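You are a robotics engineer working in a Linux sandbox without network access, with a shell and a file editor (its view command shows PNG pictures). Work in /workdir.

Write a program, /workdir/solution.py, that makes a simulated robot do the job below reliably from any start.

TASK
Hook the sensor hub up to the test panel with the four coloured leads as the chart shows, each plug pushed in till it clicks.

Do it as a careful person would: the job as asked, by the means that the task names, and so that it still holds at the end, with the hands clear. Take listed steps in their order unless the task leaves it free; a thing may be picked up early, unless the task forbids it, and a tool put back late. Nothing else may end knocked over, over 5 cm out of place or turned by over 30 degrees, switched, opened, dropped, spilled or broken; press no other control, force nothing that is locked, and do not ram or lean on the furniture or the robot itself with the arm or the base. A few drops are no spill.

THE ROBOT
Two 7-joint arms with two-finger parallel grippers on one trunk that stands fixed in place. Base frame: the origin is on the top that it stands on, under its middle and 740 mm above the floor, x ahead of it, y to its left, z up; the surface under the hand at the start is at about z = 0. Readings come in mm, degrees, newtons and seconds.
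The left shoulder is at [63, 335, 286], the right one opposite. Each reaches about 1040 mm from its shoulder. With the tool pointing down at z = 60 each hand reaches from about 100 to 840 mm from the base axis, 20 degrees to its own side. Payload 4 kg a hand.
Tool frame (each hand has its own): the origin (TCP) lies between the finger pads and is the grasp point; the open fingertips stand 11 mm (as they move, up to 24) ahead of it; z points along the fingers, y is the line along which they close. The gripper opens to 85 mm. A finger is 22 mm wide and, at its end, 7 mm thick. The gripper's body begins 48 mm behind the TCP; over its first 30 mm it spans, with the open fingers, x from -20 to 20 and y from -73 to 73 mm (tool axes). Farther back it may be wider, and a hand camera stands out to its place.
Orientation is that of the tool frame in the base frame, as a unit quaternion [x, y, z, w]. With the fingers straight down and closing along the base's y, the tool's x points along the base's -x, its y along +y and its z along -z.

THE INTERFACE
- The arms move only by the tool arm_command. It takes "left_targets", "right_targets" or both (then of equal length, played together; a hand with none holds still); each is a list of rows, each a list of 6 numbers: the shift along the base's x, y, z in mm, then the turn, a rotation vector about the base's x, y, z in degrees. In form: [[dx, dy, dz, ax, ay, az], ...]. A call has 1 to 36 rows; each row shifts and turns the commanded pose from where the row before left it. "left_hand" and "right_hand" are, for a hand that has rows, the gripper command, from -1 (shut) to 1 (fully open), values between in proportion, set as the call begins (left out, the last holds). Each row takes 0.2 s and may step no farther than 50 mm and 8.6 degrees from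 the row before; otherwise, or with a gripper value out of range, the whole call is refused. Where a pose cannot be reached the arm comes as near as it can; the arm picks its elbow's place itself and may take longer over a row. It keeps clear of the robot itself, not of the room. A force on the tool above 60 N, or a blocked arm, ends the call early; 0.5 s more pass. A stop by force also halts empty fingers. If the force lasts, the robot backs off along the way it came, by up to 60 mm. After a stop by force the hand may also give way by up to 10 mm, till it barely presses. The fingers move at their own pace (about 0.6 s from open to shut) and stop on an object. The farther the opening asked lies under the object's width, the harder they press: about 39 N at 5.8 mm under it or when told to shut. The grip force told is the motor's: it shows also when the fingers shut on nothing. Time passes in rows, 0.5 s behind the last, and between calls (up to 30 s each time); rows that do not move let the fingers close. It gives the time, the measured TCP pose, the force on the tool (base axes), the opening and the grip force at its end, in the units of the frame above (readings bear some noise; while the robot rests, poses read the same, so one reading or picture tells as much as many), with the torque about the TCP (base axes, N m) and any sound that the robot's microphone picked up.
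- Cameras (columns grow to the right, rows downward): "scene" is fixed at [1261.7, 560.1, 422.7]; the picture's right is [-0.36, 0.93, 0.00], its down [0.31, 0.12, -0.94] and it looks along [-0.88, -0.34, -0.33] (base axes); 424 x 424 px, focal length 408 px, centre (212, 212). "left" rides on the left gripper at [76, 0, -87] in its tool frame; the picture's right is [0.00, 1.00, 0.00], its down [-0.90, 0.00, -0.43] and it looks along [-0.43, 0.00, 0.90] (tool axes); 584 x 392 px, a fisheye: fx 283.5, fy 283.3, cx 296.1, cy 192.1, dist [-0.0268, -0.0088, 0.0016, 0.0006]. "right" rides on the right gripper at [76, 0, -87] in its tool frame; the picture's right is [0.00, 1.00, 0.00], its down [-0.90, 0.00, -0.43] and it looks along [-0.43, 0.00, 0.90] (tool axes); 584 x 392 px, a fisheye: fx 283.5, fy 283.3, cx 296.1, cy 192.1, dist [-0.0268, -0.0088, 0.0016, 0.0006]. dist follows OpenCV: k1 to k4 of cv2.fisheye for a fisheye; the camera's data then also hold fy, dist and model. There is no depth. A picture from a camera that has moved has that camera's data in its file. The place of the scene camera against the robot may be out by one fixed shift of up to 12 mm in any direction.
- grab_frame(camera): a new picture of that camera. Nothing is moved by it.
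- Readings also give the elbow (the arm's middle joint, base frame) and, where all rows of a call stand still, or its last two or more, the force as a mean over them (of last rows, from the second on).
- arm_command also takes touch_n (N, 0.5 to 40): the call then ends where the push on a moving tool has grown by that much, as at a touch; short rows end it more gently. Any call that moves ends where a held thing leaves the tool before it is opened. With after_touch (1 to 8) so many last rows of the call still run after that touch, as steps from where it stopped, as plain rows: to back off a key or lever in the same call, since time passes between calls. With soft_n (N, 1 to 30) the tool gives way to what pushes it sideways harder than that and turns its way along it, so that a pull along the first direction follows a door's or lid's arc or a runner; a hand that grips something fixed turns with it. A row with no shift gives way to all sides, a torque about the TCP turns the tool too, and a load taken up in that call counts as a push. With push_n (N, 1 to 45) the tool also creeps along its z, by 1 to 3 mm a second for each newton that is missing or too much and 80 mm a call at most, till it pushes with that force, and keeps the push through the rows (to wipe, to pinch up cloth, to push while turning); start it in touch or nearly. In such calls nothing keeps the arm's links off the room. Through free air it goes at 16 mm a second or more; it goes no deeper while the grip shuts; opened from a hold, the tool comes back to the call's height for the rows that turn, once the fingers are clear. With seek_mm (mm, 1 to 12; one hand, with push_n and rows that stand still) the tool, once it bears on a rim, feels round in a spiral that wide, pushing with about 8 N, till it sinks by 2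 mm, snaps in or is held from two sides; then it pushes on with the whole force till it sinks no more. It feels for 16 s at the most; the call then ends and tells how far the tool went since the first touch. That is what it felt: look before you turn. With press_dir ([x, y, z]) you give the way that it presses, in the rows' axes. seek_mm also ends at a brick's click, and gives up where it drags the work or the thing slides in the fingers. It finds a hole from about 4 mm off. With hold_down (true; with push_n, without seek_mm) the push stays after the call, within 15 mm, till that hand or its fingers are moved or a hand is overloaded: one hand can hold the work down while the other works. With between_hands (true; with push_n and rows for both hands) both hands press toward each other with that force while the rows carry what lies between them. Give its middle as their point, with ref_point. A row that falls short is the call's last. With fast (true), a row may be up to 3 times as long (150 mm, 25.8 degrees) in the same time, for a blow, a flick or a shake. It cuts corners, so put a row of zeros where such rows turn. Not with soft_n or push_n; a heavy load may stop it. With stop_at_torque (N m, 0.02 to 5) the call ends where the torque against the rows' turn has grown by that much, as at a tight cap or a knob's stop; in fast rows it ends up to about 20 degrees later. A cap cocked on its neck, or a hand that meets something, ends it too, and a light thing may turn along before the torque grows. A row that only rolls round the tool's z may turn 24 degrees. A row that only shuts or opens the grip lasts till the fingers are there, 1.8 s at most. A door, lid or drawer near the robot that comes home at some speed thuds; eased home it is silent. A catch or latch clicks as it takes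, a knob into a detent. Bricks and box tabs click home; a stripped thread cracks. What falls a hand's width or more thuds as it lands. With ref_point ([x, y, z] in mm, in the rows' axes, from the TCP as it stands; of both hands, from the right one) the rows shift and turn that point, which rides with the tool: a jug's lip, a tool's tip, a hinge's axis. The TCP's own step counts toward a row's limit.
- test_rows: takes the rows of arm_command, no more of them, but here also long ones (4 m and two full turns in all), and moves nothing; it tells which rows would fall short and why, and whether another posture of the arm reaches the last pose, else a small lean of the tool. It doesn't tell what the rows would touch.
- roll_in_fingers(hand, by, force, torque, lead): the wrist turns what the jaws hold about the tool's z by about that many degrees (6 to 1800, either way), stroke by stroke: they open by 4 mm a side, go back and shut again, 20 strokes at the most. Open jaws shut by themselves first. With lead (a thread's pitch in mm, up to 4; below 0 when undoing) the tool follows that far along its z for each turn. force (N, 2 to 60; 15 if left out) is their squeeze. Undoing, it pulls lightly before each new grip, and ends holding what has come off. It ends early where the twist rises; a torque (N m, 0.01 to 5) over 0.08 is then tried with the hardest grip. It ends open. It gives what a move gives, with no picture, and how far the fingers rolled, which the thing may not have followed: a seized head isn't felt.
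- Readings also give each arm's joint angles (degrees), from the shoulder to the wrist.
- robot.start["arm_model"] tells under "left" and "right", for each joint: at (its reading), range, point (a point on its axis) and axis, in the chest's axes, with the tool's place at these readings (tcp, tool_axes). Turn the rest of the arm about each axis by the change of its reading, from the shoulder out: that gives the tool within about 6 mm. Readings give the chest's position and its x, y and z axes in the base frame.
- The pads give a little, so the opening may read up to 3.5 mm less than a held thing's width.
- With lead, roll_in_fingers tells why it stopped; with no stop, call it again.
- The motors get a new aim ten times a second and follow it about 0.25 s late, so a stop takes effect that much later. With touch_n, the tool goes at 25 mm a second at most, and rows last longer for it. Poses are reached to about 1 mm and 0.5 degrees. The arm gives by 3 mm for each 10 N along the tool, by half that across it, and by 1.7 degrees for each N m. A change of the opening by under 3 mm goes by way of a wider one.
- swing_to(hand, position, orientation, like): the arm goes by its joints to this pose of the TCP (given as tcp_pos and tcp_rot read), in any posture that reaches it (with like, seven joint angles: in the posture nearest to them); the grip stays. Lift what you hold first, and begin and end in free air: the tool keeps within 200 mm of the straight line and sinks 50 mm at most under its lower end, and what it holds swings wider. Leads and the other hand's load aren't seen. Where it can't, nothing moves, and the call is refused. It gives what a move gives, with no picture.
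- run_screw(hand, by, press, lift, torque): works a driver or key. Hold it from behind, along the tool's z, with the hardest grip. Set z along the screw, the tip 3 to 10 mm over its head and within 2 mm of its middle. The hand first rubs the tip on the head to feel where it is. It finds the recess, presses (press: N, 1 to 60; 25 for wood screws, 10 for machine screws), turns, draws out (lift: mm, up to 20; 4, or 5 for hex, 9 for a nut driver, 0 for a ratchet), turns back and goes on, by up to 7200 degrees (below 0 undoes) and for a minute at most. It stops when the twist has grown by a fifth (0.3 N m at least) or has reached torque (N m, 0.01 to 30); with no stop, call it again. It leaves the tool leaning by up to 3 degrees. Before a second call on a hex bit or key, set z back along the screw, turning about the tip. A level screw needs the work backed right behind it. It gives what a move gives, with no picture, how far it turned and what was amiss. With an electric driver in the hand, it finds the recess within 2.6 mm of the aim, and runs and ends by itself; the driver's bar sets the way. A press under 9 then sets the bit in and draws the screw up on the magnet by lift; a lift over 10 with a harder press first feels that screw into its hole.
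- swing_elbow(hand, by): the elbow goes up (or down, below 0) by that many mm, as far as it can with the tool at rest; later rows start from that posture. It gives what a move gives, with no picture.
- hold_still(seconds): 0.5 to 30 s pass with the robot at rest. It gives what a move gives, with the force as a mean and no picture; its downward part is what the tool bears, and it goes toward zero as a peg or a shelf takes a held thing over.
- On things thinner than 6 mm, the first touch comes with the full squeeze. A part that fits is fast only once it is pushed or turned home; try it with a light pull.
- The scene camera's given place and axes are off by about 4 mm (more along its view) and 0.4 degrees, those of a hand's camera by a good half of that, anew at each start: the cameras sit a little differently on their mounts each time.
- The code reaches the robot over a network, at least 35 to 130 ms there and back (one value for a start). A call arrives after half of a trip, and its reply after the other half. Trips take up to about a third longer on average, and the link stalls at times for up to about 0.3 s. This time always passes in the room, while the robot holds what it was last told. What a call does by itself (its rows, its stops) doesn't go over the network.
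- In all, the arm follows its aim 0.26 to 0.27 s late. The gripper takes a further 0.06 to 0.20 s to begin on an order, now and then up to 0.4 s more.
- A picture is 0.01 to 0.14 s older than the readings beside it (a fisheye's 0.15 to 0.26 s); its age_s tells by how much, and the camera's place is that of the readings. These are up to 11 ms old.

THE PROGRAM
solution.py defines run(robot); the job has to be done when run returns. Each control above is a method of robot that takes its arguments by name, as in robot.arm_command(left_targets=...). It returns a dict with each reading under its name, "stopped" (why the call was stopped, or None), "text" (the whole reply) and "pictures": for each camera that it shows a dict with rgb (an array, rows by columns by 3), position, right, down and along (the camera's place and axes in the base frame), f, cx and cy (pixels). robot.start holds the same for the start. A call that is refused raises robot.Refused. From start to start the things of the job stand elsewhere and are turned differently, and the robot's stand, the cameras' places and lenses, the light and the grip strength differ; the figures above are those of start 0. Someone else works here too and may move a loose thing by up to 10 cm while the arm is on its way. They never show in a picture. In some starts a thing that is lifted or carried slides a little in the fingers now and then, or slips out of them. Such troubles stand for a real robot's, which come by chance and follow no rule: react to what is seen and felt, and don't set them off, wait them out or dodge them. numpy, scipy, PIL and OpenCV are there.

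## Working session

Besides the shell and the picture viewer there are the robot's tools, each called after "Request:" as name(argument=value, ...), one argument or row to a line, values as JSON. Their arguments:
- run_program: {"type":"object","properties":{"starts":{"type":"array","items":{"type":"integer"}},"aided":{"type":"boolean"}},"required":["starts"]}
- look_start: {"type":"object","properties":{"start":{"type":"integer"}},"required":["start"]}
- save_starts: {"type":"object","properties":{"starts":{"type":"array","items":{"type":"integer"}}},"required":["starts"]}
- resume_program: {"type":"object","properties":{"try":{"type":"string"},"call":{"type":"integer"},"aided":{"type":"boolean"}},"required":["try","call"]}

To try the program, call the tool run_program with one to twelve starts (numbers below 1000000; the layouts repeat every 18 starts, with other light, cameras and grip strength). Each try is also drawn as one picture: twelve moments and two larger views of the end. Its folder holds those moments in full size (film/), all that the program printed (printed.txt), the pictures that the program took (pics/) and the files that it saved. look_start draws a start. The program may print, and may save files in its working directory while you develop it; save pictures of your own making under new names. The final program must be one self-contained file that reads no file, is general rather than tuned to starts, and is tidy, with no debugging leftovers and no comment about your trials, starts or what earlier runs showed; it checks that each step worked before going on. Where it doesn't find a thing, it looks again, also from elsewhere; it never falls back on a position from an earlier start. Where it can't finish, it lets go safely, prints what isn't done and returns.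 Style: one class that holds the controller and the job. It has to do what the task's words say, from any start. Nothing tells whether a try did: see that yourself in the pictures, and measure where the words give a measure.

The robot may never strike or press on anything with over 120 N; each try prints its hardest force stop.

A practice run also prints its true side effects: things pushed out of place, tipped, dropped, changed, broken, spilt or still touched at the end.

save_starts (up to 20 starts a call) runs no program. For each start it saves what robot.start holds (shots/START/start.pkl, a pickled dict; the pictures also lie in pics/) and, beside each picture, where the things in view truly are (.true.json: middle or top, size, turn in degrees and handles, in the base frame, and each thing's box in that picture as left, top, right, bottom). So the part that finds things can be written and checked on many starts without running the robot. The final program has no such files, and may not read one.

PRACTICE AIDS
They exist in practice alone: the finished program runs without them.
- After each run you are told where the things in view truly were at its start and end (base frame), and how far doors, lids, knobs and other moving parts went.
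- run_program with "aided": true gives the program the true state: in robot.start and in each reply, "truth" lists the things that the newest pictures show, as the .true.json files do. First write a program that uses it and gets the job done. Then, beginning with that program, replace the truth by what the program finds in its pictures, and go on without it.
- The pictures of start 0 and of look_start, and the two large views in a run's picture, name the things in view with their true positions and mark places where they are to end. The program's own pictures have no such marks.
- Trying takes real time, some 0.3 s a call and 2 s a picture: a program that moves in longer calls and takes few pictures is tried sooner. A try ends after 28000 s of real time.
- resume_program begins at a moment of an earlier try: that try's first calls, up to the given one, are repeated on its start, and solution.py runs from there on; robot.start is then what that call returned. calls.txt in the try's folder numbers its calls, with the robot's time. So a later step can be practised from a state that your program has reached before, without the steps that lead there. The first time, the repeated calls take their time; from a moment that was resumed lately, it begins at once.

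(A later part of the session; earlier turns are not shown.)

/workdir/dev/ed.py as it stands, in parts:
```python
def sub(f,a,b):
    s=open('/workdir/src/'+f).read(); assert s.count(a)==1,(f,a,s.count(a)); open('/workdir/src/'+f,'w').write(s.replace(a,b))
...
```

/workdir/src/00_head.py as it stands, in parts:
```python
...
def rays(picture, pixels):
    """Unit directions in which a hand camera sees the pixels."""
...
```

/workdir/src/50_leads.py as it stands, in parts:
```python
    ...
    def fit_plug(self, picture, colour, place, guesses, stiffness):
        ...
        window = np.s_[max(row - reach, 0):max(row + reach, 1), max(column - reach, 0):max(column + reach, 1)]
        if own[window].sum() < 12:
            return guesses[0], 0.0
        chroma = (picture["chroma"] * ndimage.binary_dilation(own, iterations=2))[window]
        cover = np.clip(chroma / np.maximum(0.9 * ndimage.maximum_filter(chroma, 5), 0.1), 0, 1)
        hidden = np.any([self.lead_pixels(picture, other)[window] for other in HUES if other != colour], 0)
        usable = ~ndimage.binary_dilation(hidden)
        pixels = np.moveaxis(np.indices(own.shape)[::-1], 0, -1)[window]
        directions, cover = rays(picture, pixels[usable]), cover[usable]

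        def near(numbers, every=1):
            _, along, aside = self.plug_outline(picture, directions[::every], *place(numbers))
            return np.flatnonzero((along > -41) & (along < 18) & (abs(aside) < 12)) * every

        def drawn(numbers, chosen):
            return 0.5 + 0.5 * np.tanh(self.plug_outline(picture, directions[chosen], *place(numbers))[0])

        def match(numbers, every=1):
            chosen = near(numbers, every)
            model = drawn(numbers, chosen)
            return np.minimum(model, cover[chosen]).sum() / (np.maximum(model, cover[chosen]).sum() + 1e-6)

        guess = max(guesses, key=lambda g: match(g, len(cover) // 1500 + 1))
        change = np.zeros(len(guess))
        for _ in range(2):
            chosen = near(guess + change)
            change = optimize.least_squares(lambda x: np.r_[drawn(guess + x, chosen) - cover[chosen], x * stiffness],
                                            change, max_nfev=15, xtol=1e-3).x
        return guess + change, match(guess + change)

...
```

```bash
cd /workdir; cat src/60_plan.py src/70_work.py src/90_run.py; cat dev/tail.py dev/build.sh dev/ed.py
```

```text
    # ---------------------------------------------------------------- choosing the next step

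    def open_sockets(self, colour):
        """The empty sockets that take a colour, from left to right."""
        sockets = [socket for socket in self.sockets if socket["colour"] == colour and not socket["filled"]]
        return sorted(sockets, key=self.side_of)

    def side_of(self, socket):
        return np.sign(self.box_frame(self.bench(), self.mouth(socket)[0])[0])

    def socket_for(self, plug):
        """The socket that a plug goes into: while there are two, the one on its own side of the lead."""
        offset = plug["point"] - np.r_[self.leads[plug["colour"]]["cable"], [plug["point"] - unit(plug["heading"])]].mean(0)
        return self.open_sockets(plug["colour"])[-1 if offset @ unit(self.bench()["heading"] - 90) > 0 else 0]

    @staticmethod
    def other_leads(colour, leads):
        """Points on the other leads' cables, and points along their plugs' axes."""
        others = [lead for other, lead in leads.items() if other != colour]
        plugs = [plug["point"] + along * unit(plug["heading"]) for lead in others for plug in lead["plugs"]
                 for along in range(-20, 21, 5)]
        return np.concatenate([lead["cable"] for lead in others]), np.reshape(plugs, (-1, 3))

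    def crowding(self, thing, point, leads):
        """Whether another cable lies where the fingers would shut, and whether they can't get at the thing at all."""
        cables, plugs = self.other_leads(thing["colour"], leads)
        frame = np.array([unit(thing["heading"]), unit(thing["heading"] + 90)]).T
        sweep = np.array([FINGER_WIDTH / 2 + 2, GRASP_OPENING / 2 + FINGER_THICKNESS + 2])
        crowded = (abs((cables - point) @ frame) < sweep).all(1).sum() > 1
        covered = (abs((cables - thing["point"]) @ frame) < (24, 4)).all(1).sum() > 1
        return crowded, covered or (abs((plugs - point) @ frame) < sweep + PLUG_RADIUS).all(1).any()

    @staticmethod
    def grasp_pose(point, angles, gap):
        """The pose with those angles that has the fingers on either side of the point, their tips that far over the table."""
        pose = np.r_[point, angles]
        axes = tool_axes(pose)
        height = gap + abs(axes[2]) @ (FINGER_WIDTH / 2, GRASP_OPENING / 2 + FINGER_THICKNESS, FINGER_TIP)
        return at_level(pose, height)

    def strain(self, hand, poses):
        """A cost for poses near the arm's limits or near things; infinite for those out of the question."""
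        reach, gap = self.reach_margin(hand, poses).min(), self.clearance(hand, poses, GRASP_OPENING, False).min()
        if reach < 3 or gap < 4:
            return np.inf
        return np.clip((25 - self.reach_margin(hand, poses, 0.0).min()) / 25, 0, 2) + max(12 - gap, 0) / 8

    def grasps(self, thing, leads):
        """Ways to take hold of a plug, or of a cable at a point, from either side, each with its cost."""
        plug = "match" in thing
        for slide in (-10, -3, -15) if plug else (0,):
            point = thing["point"] + slide * unit(thing["heading"])
            crowded, blocked = self.crowding(thing, point, leads)
            if crowded and not plug:
                continue
            gap, rolls = OVER_CABLES if crowded else ON_TABLE, (0, 12, -12) if plug and not crowded else (0,)
            for hand, reverse, pitch, roll in itertools.product(HANDS, (0, 180), (0, 15, -15), rolls):
                for pose in self.windings(hand, self.grasp_pose(point, (thing["heading"] + reverse, pitch, roll), gap)):
                    cost = (self.strain(hand, np.array([pose, at_level(pose, HOVER)])) + 3.5 * crowded + 8 * blocked
                            + 0.7 * (plug and slide != -10) + abs(pitch) / 20 + abs(roll) / 8 + reverse / 600
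                            + 0.4 * self.parked(hand) + self.past_failures(hand, pose))
                    if np.isfinite(cost):
                        yield {"cost": cost, "thing": thing, "hand": hand, "pose": pose, "gap": gap, "blocked": blocked}

    def past_failures(self, hand, pose):
        """A cost for grasping where, and more for grasping as, it came to nothing before."""
        return sum(2.5 + 2.5 * (failure["hand"] == hand and abs(failure["pose"][3] - pose[3]) < 45)
                   for failure in self.failures if length(failure["pose"][:2] - pose[:2]) < 35)

    @staticmethod
    def hold_on(plug, pose):
        """How a plug on the table sits in fingers that shut on it at the pose."""
        axes = tool_axes(pose)
        point, axis = (plug["point"] - pose[:3]) @ axes, unit(plug["heading"]) @ axes
        return np.array([point[0], point[2], np.degrees(np.arctan2(axis[2], -axis[0]))])

    def before(self, socket, hold, heading, distance):
        """The pose, of about that heading, in which a held plug points at the socket with its nose that far off."""
        mouth, way = self.mouth(socket)
        pose = np.r_[mouth, heading + nearest_turn(2 * (heading_of(way) - heading)) / 2, nearest_turn(2 * hold[2]) / 2, 0.0]
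        pose[:3] -= (distance + NOSE_END) * way + tool_axes(pose) @ self.in_tool(hold)[0]
        return pose

    def insertions(self, plug, socket, leads):
        """Ways to bring a plug into its socket, turning it so that the lead makes no loop, each with its cost."""
        turn = nearest_turn(self.boxes[socket["box"]]["heading"] - plug["heading"], 90 * self.side_of(socket))
        for grasp in self.grasps(plug, leads):
            hand, heading, hold = grasp["hand"], grasp["pose"][3] + turn, self.hold_on(plug, grasp["pose"])
            poses = np.array([self.before(socket, hold, heading, distance) for distance in (30, -8)])
            cost = grasp["cost"] + self.strain(hand, poses)
            if np.isfinite(cost):
                yield dict(grasp, cost=cost, socket=socket, goal=np.r_[poses[0, :2], CARRY, poses[0, 3:]])

    def transfers(self, thing, place, leads):
        """Ways to take a plug, or a point of a cable, to a place on the table, each with its cost."""
        for grasp in self.grasps(thing, leads):
            goal = np.r_[grasp["pose"][:2] + (place - thing["point"])[:2], grasp["pose"][2:]]
            cost = grasp["cost"] + self.strain(grasp["hand"], np.array([goal, at_level(goal, CARRY)]))
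            if np.isfinite(cost):
                yield dict(grasp, cost=cost, place=place, goal=at_level(goal, CARRY))

    def roominess(self, socket, points):
        """How well a plug would lie at the points, up to 1: clear of things, and in reach of an arm that gets to the socket."""
        def reach(hand, places):
            poses = np.c_[places, heading_of(places - self.shoulder[hand]) + 180, np.zeros((len(places), 2))]
            return self.reach_margin(hand, poses)

        mouth, way = self.mouth(socket)
        reaches = [reach(hand, points + 20 * UP) for hand in HANDS if reach(hand, np.array([mouth - 66 * way]))[0] > 3]
        others = np.concatenate([*self.other_leads(socket["colour"], self.leads), [mouth]])
        right, out, _ = self.box_frame(self.bench(), points).T
        return np.min([np.max(reaches or [np.zeros(len(points))], 0) / 60, (self.gap_to_fixtures(points + 60 * UP) - 40) / 80,
                       (self.gap_to_fixtures(points + 270 * UP) - 35) / 40, (out - 30) / 60, (330 - out) / 60, (460 - abs(right)) / 60,
                       0.2 + cKDTree(others).query(points)[0] / 55, np.ones(len(points))], 0)

    def line_from_end(self, socket):
        """Points along a lead from its end that is meant for the socket, and where it leaves a plug that is in."""
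        line, anchor = self.trace(socket["colour"]), None
        outward = self.side_of(socket) * self.box_frame(self.bench(), line)[:, 0]
        for other in self.sockets:
            if other["colour"] == socket["colour"] and other["filled"]:
                mouth, way = self.mouth(other)
                anchor = mouth - 50 * way
                outward = length(line - anchor)
        return (line[::-1] if len(line) and outward[0] < outward[-1] else line), anchor

    def cheapest_pull(self, socket, plugs):
        """The best way to pull the end of a lead that is meant for the socket to a better place, if there is any."""
        colour, (line, anchor) = socket["colour"], self.line_from_end(socket)
        things = [(0.0, plug) for plug in plugs]
        if len(line) > 8:
            seen, headings = cKDTree(self.leads[colour]["cable"]).query(line)[0] < 4, heading_of(np.gradient(line, axis=0))
            things += [(k * TRACE_STEP, {"colour": colour, "point": line[k], "heading": headings[k]})
                       for k in range(4, len(line) - (4 if anchor is None else 7)) if seen[k - 1:k + 2].all()]
        shifts = np.concatenate([distance * unit(np.arange(0.0, 360.0, 22.5)) for distance in (60, 100, 150, 210)])
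        best = {"cost": np.inf}
        for along, thing in things:
            if next(self.grasps(thing, self.leads), None) is None:
                continue
            tail, places = line[0] - thing["point"] if along else np.zeros(3), thing["point"] + shifts
            trailing = np.tile(thing["point"] + tail, (len(shifts), 1))
            for share in np.linspace(0, 1, 12):
                offset = trailing - (thing["point"] + share * shifts)
                trailing -= offset * np.maximum(1 - length(tail) / (length(offset) + 1e-9), 0)[:, None]
            stiffness = 1 / (1 + (along / 70) ** 2)
            room = stiffness * self.roominess(socket, places + tail) + (1 - stiffness) * self.roominess(socket, trailing)
            costs, out = 6 * (1 - room) + length(shifts) / 200 + along / 150, self.box_frame(self.bench(), places)[:, 1]
            costs[(out < 50) | (out > 300)] = np.inf
            if anchor is not None:
                costs[length(places - anchor) > max(LEAD_LENGTH - along - 100, length(thing["point"] - anchor))] = np.inf
            for k in np.argsort(costs)[:12]:
                if costs[k] < best["cost"]:
                    options = [dict(option, cost=option["cost"] + costs[k], socket=socket)
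                               for option in self.transfers(thing, places[k], self.leads)]
                    best = min([best, *options], key=lambda option: option["cost"])
        return best

    def next_step(self):
        """What to do next, or None. The ends nearest the middle go first, before other leads come to lie on them."""
        ranked = []
        for socket in self.sockets:
            if socket["filled"]:
                continue
            plugs = [plug for plug in self.leads[socket["colour"]]["plugs"] if self.socket_for(plug) is socket]
            options = [option for plug in plugs for option in self.insertions(plug, socket, self.leads)]
            step = min(options, key=lambda option: option["cost"], default={"cost": np.inf})
            if step["cost"] > DEAR:
                pull = self.cheapest_pull(socket, plugs)
                step = pull if np.isfinite(pull["cost"]) else step
            if np.isfinite(step["cost"]):
                end = plugs[0]["point"] if plugs else self.line_from_end(socket)[0][0]
                remoteness = length(self.box_frame(self.bench(), end) * (1, 0.7, 0))
                urgency = 5 * ("place" in step) if plugs else -5
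                ranked.append((remoteness / 30 + step["cost"] / 2 - urgency + 1.5 * socket["tries"], step))
        return min(ranked, key=lambda entry: entry[0], default=(0, None))[1]

    # ---------------------------------------------------------------- handling a lead

    def come_down(self, hand, pose, beyond):
        """Lower the hand to the pose and that much farther, unless it touches first; gives the height left to the pose."""
        above = at_level(pose, self.pose(hand)[2])
        if self.move(hand, above) and not self.move(hand, above, at_level(pose, pose[2] - beyond), stride=3.5, touch_n=TOUCH):
            self.command(hand, [[0, 0, 1.0, 0, 0, 0]])
        return self.pose(hand)[2] - pose[2]

    def pinch(self, grasp):
        """From above it, shut the fingers on a plug or a cable; true if they hold just that."""
        hand, gap = grasp["hand"], grasp["gap"]
        highest, thinnest, thickest = (14.0, 13.0, 18.0) if "match" in grasp["thing"] else (6.0, 1.5, 6.0)
        tips = gap + self.come_down(hand, grasp["pose"], 4.0 if gap == ON_TABLE else 0.0)
        if tips < highest and thinnest < self.grip(hand, 0.0) < thickest:
            return True
        self.let_go(hand)
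        return False

    def let_go(self, hand):
        """Open the fingers and take them straight up."""
        self.hold[hand] = None
        self.grip(hand, GRASP_OPENING)
        self.move(hand, at_level(self.pose(hand), max(self.pose(hand)[2], CLEAR)))

    def holding(self, hand):
        return self.opening[hand] == 0 and self.now[hand + "_opening"] > 1.5

    def lay_down(self, hand, *poses):
        """Put what the hand holds on the table and let go: under the first of the poses that it gets to, or else near by."""
        pose, bench = self.pose(hand), self.bench()
        back = max(120 - self.box_frame(bench, pose[:3])[1], 0) * unit(bench["heading"])
        for goal in (*poses, np.r_[pose[:3] - back, pose[3:]]):
            if not self.holding(hand) or self.carry(hand, at_level(goal, CARRY)):
                break
        if self.holding(hand):
            pose = self.pose(hand)
            self.come_down(hand, at_level(pose, self.grasp_pose(pose[:3], pose[3:], ON_TABLE + 3)[2]), 0.0)
        self.let_go(hand)

    def hover(self, step):
        """Go over the thing and choose the grasp anew from close by, following the thing if it has moved; gives the step."""
        for _ in range(4):
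            hand, socket = step["hand"], step["socket"]
            if not self.travel(hand, at_level(step["pose"], HOVER), GRASP_OPENING):
                break
            seen, here = self.see_leads(self.photograph(hand)), self.pose(hand)
            thing = self.find_again(step["thing"], seen)
            if thing is None:
                break
            options = self.transfers(thing, step["place"], seen) if "place" in step else self.insertions(thing, socket, seen)
            options = [dict(option, socket=socket) for option in options if step["blocked"] or not option["blocked"]]
            if not options:
                break
            step = min(options, key=lambda option: option["cost"] + (option["hand"] != hand or abs(option["pose"][3] - here[3]) > 60))
            if step["hand"] == hand and length(step["pose"][:2] - here[:2]) < 25 and abs(step["pose"][3] - here[3]) < 25:
                way = self.route(hand, step["goal"], step["pose"], CARRY)
                last = step["goal"] + np.r_[40 * self.mouth(socket)[1] * ("place" not in step) - 25 * UP, 0, 0, 0]
                if way and self.can_follow(hand, [step["pose"], *way, last]):
                    return step
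                break
        self.failures.append(step)
        return None

    def pull(self, step):
        """Take a lead by its plug or its cable and pull it to a better place."""
        if not self.pinch(step):
            return False
        self.lay_down(step["hand"], step["goal"])
        return length(self.pose(step["hand"])[:2] - step["goal"][:2]) < 30

    def see_hold(self, hand, colour):
        """Measure how the plug sits in the fingers, by its edges; tells how clearly they show, up to 1."""
        picture, pose, expected = self.photograph(hand), self.pose(hand), np.r_[self.hold[hand], 0.0]
        own = picture["chroma"] * self.coloured(picture, HUES[colour], 0.12, 0.015)
        tint, shade = 2 * own / (ndimage.maximum_filter(own, 9) + 0.04), np.log(picture["grey"] + 0.03)
        reverse = abs(expected[2]) > 90

        def score(holds):
            axis = unit(180 - holds[:, 2])[:, [0, 2, 1]]
            aside = np.broadcast_to([0.0, -1.0 if reverse else 1.0, 0.0], axis.shape)
            frames = np.stack([axis, aside, np.cross(axis, aside)], 1) @ tool_axes(pose).T
            points = pose[:3] + holds[:, [0, 3, 1]] @ tool_axes(pose).T
            eyes = np.einsum("nij,nj->ni", frames, picture["position"] - points)
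            parts = [(tint, contours(eyes, np.c_[PLUG_STATIONS, PLUG_RADII][2:]), 6), (tint, arc(0, PLUG_RADIUS, 55), 2),
                     (shade, arc(COLLAR_END + 0.5, 7.5, 35), 1), (shade, contours(eyes, [(24, NOSE_RADIUS), (18, NOSE_RADIUS)]), 1)]
            seen = sum(weight * contrast(picture, layer, points[:, None, None] + edges @ frames[:, None]).mean(-1)
                       for layer, edges, weight in parts)
            return seen / 10 - 0.015 * length((holds - expected) / (6, 6, 10, 3))

        coarse = grid_around(expected - (0, 4, 0, 0), (1.5, 1.5, 5, 0), (10, 9, 8, 0))
        stages = [(np.array((0.5, 0.5, 1.5, 0.4)) * scale, 2) for scale in (1, 0.55, 0.3)]
        fits = np.array([climb(score, guess, *stages) for guess in coarse[np.argsort(-score(coarse))[:5]]])
        self.hold[hand] = fits[score(fits).argmax(), :3]
        return score(fits).max()

    def push_in(self, hand, socket, heading):
        """Set the held plug's nose before the socket and push it in; true if it clicked home."""
        _, way = self.mouth(socket)
        far, near = [self.before(socket, self.hold[hand], heading, distance) for distance in (16.0, 5.0)]
        if self.clearance(hand, near) < -2 or not self.can_follow(hand, [far, near]):
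            return False
        if not (self.move(hand, far, touch_n=TUG) and self.move(hand, near, stride=4.0, touch_n=TUG)):
            return False
        reply = self.command(hand, [[0.0] * 6] * 3, push_n=20.0, seek_mm=5.0, press_dir=way.tolist())
        depth = (self.pose(hand)[:3] - near[:3]) @ way - 5.0
        return "snap" in str(reply.get("heard")) and depth > 6.0

    def plug_in(self, step):
        """Pick up a plug, carry it to its socket and push it in till it clicks."""
        hand, socket = step["hand"], step["socket"]
        if not self.pinch(step):
            return False
        self.hold[hand] = self.hold_on(step["thing"], self.pose(hand))
        for _ in range(3):
            if not self.carry(hand, step["goal"]) or self.see_hold(hand, socket["colour"]) < 0.47:
                break
            if self.push_in(hand, socket, step["goal"][3]):
                socket["filled"] = True
                self.let_go(hand)
                print(f"{socket['colour']} clicked into the {BOX_NAMES[socket['box']]}")
                return True
            if not self.holding(hand):
                break
            self.move(hand, self.pose(hand) - np.r_[30 * self.mouth(socket)[1], 0, 0, 0], touch_n=3 * TUG)
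        self.lay_down(hand, step["pose"])
        return False

    # ---------------------------------------------------------------- the job

    def inspect(self):
        """Look whether each filled socket holds a plug of its colour, all the way in; any that doesn't counts as empty."""
        self.heard_pop = False
        for index, box in enumerate(self.boxes):
            doubtful = [socket for socket in self.sockets if socket["box"] == index and socket["filled"]]
            places = self.lattice(box, range(-100, 101, 25), (80, 110, 140), (200, 230, 260))
            for picture in self.views(self.lattice(box, (-85, 0, 85), (5, 60), (SOCKET_Z,)), UP, places, 3 * bool(doubtful)):
                doubtful = [socket for socket in doubtful if not self.sits_home(picture, socket)]
                if not doubtful:
                    break
            for socket in doubtful:
                socket["filled"] = False

    def sits_home(self, picture, socket):
        mouth, way = self.mouth(socket)
        aside = np.cross(way, UP)
        (gap, _), match = self.fit_plug(picture, socket["colour"], lambda g: (mouth - (COLLAR_END + g[0]) * way + g[1] * aside, way),
                                        [np.array([gap, 0.0]) for gap in (0, 4, 8)], 0.01)
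        return match > 0.7 and gap < 4

    def work(self):
        """Plug in one end after the other, pulling a lead to a better place where its plug is hard to get at."""
        self.learn_job()
        fruitless = 0
        for _ in range(MOST_STEPS):
            self.look_at_leads(fruitless % 4)
            step, fruitless = self.next_step(), fruitless + 1
            if step:
                step["socket"]["tries"] += 1
                step = self.hover(step)
            if step and not (self.pull if "place" in step else self.plug_in)(step):
                self.failures.append(step)
            elif step and step["socket"]["filled"]:
                self.failures, fruitless = [], 0
            if self.heard_pop or all(socket["filled"] for socket in self.sockets):
                self.inspect()
            if all(socket["filled"] for socket in self.sockets):
                return

    def finish(self):
        """Let go, take the hands clear and tell how the job stands."""
        for hand in HANDS:
            if self.opening[hand] == 0:
                self.lay_down(hand)
        for hand in sorted(HANDS, key=self.parked):
            self.park(hand)
        missing = [f"{socket['colour']} into the {BOX_NAMES[socket['box']]}" for socket in self.sockets if not socket["filled"]]
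        if not self.sockets:
            print("not done: no lead is plugged in")
        else:
            print("not done: " + ", ".join(missing) if missing else "done: all four leads are plugged in at both ends")


def run(robot):
    job = HookUp(robot)
    try:
        job.work()
    except (RuntimeError, robot.Refused) as trouble:
        print("giving up:", trouble)
    job.finish()


def run(robot):
    import pickle, time, traceback
    job = HookUp(robot)
    out = open("log.txt", "w")
    class Proxy:
        truth, calls = None, 0
        def __getattr__(s, k):
            if k in ("arm_command", "hold_still", "swing_to"): s.calls += 1
            return getattr(robot, k)
        def test_rows(s, **k):
            s.calls += 1; r = robot.test_rows(**k)
            if "would fall short" in r["text"]: note("  TEST", r["text"][r["text"].find("short") + 6:][:110])
            return r
        def grab_frame(s, **k):
            s.calls += 1; r = robot.grab_frame(**k); s.truth = r.get("truth"); return r
    job.robot = Proxy()
    def fmt(v):
        if isinstance(v, np.ndarray): return str(v.round(1).tolist()) if v.size < 10 else f"<{v.shape}>"
        if isinstance(v, (float, np.floating)): return f"{v:.2f}"
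            if "rgb" in v: return "<pic>"
            return "{" + " ".join(f"{k}:{fmt(x)}" for k, x in v.items() if k not in ("range", "filled", "gap", "goal", "tries")) + "}"
        if isinstance(v, (list, tuple)): return "(" + ",".join(fmt(x) for x in v[:8]) + ")"
        return "fn" if callable(v) else str(v)
    def note(*a):
        out.write(f"{job.now['time']:6.1f} #{job.robot.calls} " + " ".join(fmt(x) for x in a) + "\n"); out.flush()
    def wrap(name, args=True, result=True, only=lambda r: True, extra=lambda *a: ""):
        f = getattr(job, name)
        def g(*a, **k):
            t = time.process_time(); r = f(*a, **k)
            if only(r): note(name, *(a if args else ()), "->", r if result else "", extra(*a), f"cpu{time.process_time() - t:.0f}" if time.process_time() - t > 3 else "")
            return r
        setattr(job, name, g)
    pics = []
    ph = job.photograph
    def photo(hand):
        p = ph(hand)
        import sys
        caller = sys._getframe(1).f_code.co_name
        if caller == "views": caller = sys._getframe(2).f_code.co_name
        pics.append(dict(tag=caller, hand=hand, picture={k: p[k] for k in p if k not in ("grey", "chroma", "hue", "saturation")}, pose=job.pose(hand), time=job.now["time"],
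                         boxes=list(job.boxes), sockets=[dict(s) for s in job.sockets], hold=job.hold[hand], truth=job.robot.truth, call=job.robot.calls))
        note("PIC", len(pics) - 1, caller, hand, job.pose(hand))
        return p
    job.photograph = photo
    fp = job.fit_plug
    def fit(*a):
        r = fp(*a)
        import sys
        if sys._getframe(1).f_code.co_name != "find_plugs": note("  fit", a[1], a[3][0], r)
        return r
    job.fit_plug = fit
    cmd = job.command
    def command(hand, rows, opening=None, **o):
        r = cmd(hand, rows, opening, **o)
        more = {k: r[k] for k in r if k in ("heard",) or "first touch" in k}
        if more or o.get("push_n") or (r["stopped"] and "as was asked" not in r["stopped"]):
            note("  CMD", hand, job.pose(hand), str(r["stopped"])[:90], more, r[hand + "_contact_force"], r[hand + "_opening"])
        return r
    job.command = command
    wrap("next_step"); wrap("see_hold", extra=lambda h, c: job.hold[h]); wrap("carry", False, only=lambda r: not r, extra=lambda h, g: (job.pose(h), job.now["stopped"], job.now[h + "_contact_force"])); wrap("hover", False); wrap("come_down", False)
    wrap("pinch", False, extra=lambda g: job.now[g["hand"] + "_opening"]); wrap("push_in", False, extra=lambda h, s, _: (job.pose(h) - job.before(s, job.hold[h], _, 0)) if job.hold[h] is not None else "")
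    wrap("lay_down"); wrap("twisted", only=lambda r: r, extra=lambda h: job.now[h + "_joint angles"]); wrap("park", only=lambda r: not r); wrap("pull", False); wrap("plug_in", False)
    wrap("can_follow", only=lambda r: not r); wrap("route", only=lambda r: r is None); wrap("arrived", only=lambda r: not r, extra=lambda h, *a: job.pose(h))
    wrap("look_at_leads", extra=lambda *a: " | ".join(c[0] + str(len(l["cable"])) + " " + " ".join(f"{job.box_frame(job.bench(), p['point'])[:2].round().tolist()}/{nearest_turn(p['heading'] - job.bench()['heading']):.0f}/{p['match']:.2f}" for p in l["plugs"]) for c, l in job.leads.items()))
    try:
        try:
            job.work()
        except (RuntimeError, robot.Refused) as trouble:
            print("giving up:", trouble)
        job.finish()
        note("END")
    finally:
        pickle.dump(pics, open("log.pkl", "wb"))
#!/bin/bash
# build.sh [tail file]
cd /workdir; cat src/[0-8]*.py ${1:-src/90_run.py} > solution.py; python3 -m py_compile solution.py && wc -l solution.py
def sub(f,a,b):
    s=open('/workdir/src/'+f).read(); assert s.count(a)==1,(f,a,s.count(a)); open('/workdir/src/'+f,'w').write(s.replace(a,b))
def cut(f,a,b,new):
    s=open('/workdir/src/'+f).read(); assert s.count(a)==1,(f,a,s.count(a)); i=s.index(a); j=s.index(b,i) if b else len(s); open('/workdir/src/'+f,'w').write(s[:i]+new+s[j:])
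```

```bash
cd /workdir/dev; cat t_det.py; cat dg.py; python3 - <<'E'
from ed import *
sub('50_leads.py','''        directions, cover = rays(picture, pixels[usable]), cover[usable]
''','''        shuffled = np.random.default_rng(0).permutation(usable.sum())
        directions, cover = rays(picture, pixels[usable][shuffled]), cover[usable][shuffled]
''')
sub('50_leads.py','len(cover) // 1500 + 1','len(cover) // 2500 + 1')
E
./build.sh dev/tail.py; time python3 t_det.py '011_*'
```

```text
from t_hold import *
import multiprocessing as mp
def one(run):
    n=int(run.split('start')[1]); h=make(n%18); R=[]; seen=[]
    for k,l in enumerate(load(run)):
        if l['tag'] not in('hover','look_at_leads') or not l['truth']: continue
        p=redevelop(l); h.boxes,h.sockets=l['boxes'],l['sockets']
        T=[(t['name'].split()[0],np.array(t['centre'])) for t in l['truth'] if 'plug' in t['name'] and t['centre'][2]<40]
        key=(l['tag'],l['pose'].round(-1).tolist(),[c.round(-1).tolist() for _,c in T])
        if key in seen: continue
        seen.append(key)
        fits=[]; fp=HookUp.fit_plug.__get__(h)
        def fit(*a):
            r=fp(*a); fits.append((a[1],r)); return r
        h.fit_plug=fit
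        L=h.see_leads(p)
        for c,x in T:
            px=project(p,x); d=x-p['position']
            if l['tag']=='hover' and length((x-l['pose'][:3])[:2])>40: continue
            if length(d)>-1.6*d[2] or not(30<px[0]<554 and 15<px[1]<235): continue
            m=max([r[1] for cc,r in fits if cc==c and length(r[0][:2]-x[:2])<20],default=0)
            f=min(L[c]['plugs'],key=lambda q:length(q['point']-x),default=None)
            ok=f is not None and length((f['point']-x)[:2])<15
            R.append((run,k,l['tag'][0],c,x,m,ok,px))
        for c in L:
            for q in L[c]['plugs']:
                if not any(cc==c and length((q['point']-x)[:2])<15 for cc,x in T): R.append((run,k,'F',c,q['point'],q['match'],False,project(p,q['point'])))
    return R
if __name__=='__main__':
    runs=[f.split('/')[-1] for a in sys.argv[1:] for f in sorted(glob.glob(f'/workdir/runs/{a}'))]
    R=sum(mp.Pool(2).map(one,runs,1),[]); pickle.dump(R,open('/tmp/det.pkl','wb'))
    for tag in 'hlF':
        for c in HUES:
            r=[x for x in R if x[2]==tag and x[3]==c]
            if r: print(tag,c,len(r),'found',sum(x[6] for x in r),np.percentile([x[5] for x in r],[5,25,50,90]).round(2))
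# digest: dg.py run [first last]
from fake import *
import re,pickle
def digest(run):
    n=int(run.split('start')[1]); h=make(n%18); h.boxes=boxes(n); b=h.bench()
    L=open(f'/workdir/runs/{run}/log.txt').read().split('\n'); steps=[]; cur=None; pic=0
    bc=lambda s:'%d,%d'%tuple(h.box_frame(b,np.array(eval(s)))[:2])
    for l in L:
        w=l.split()
        if len(w)<3: continue
        k=w[2]
        if k=='PIC':
            pic=int(w[3])
            if w[4]=='hover' and cur is not None: cur.append(f'h{pic}')
        elif k=='next_step':
            cur=[f'{float(w[0]):.0f}{w[1]} p{pic}']; steps.append(cur)
            if 'None' in l[:40]: cur.append('NONE'); continue
            cur.append(re.search(r'thing:{colour:(\w)',l)[1]+('P' if 'match:' in l else 'c')+re.search(r'socket:{box:(\d)',l)[1]+'('+bc(re.search(r'point:(\[.*?\])',l)[1])+')')
            m=re.search(r'place:(\[.*?\])',l)
            if m: cur.append('>('+bc(m[1])+')')
            p=eval(re.search(r'pose:(\[.*?\])',l)[1])
            cur.append(re.search(r'hand:(\w)',l)[1]+'%.1f'%float(re.search(r'cost:([\d.]+)',l)[1])+(f'/{p[4]:.0f}/{p[5]:.0f}' if p[4] or p[5] else ''))
        elif cur is None: continue
        elif k=='hover':
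            cur.append('NOHOVER' if '-> None' in l else 'c'+re.search(r'cost:([\d.]+)',l)[1][:-1])
        elif k=='route': cur.append('noroute')
        elif k=='can_follow': cur.append('cantfollow')
        elif k=='twisted': cur.append('twisted')
        elif k=='park': cur.append('NOPARK')
        elif k=='arrived': cur.append('notarrived')
        elif k=='come_down': cur.append('d%.0f'%float(w[4]))
        elif k=='pinch' and w[4]=='False': cur.append('NOPINCH')
        elif k=='carry': cur.append('CARRY!')
        elif k=='see_hold': cur.append(f's{pic}:'+w[6][1:]+str([round(x) for x in eval(re.search(r'(\[.*?\])',l)[1])]).replace(' ',''))
        elif k=='push_in': cur.append('IN' if w[4]=='True' else 'MISS')
        elif k=='pull': cur.append('pulled' if w[4]=='True' else 'NOPULL')
        elif k=='CMD':
            m=re.search(r'heard:(.*?)}',l)
            if m and 'snap' not in m[1]: cur.append('['+m[1][:20]+']')
            m=re.search(r'\] (?!None)([a-zA-Z].{10,40})',l)
            if m and "it sank" not in l: cur.append("<"+l.split("stopped")[1][22:70]+">" if "stopped" in l else "")
        elif k=='fit' and float(l.split(',')[-1].strip(') '))<0.7: cur.append('INSP'+w[3][0]+l.split('(')[-1])
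    return steps
if __name__=='__main__':
    for run in sys.argv[1].split(','):
        S=digest(run); print('==',run,len(S)); a,z=(int(x) for x in sys.argv[2:4]) if len(sys.argv)>2 else (0,99)
        for i,s in enumerate(S):
            if a<=i<=z and not (s[-1]=='IN' and len(s)<9 and len(sys.argv)<=2): print(i,' '.join(s))
1319 solution.py
h yellow 32 found 32 [0.92 0.93 0.93 0.94]
h orange 26 found 26 [0.92 0.93 0.93 0.95]
h green 32 found 31 [0.86 0.92 0.93 0.94]
h purple 28 found 28 [0.92 0.92 0.93 0.94]
l yellow 221 found 216 [0.85 0.9  0.91 0.93]
l orange 224 found 222 [0.87 0.89 0.91 0.93]
l green 271 found 268 [0.82 0.89 0.91 0.92]
l purple 226 found 222 [0.87 0.89 0.91 0.92]
F green 1 found 0 [0.69 0.69 0.69 0.69]
real	4m22.597s
user	8m37.599s
sys	0m0.955s
```

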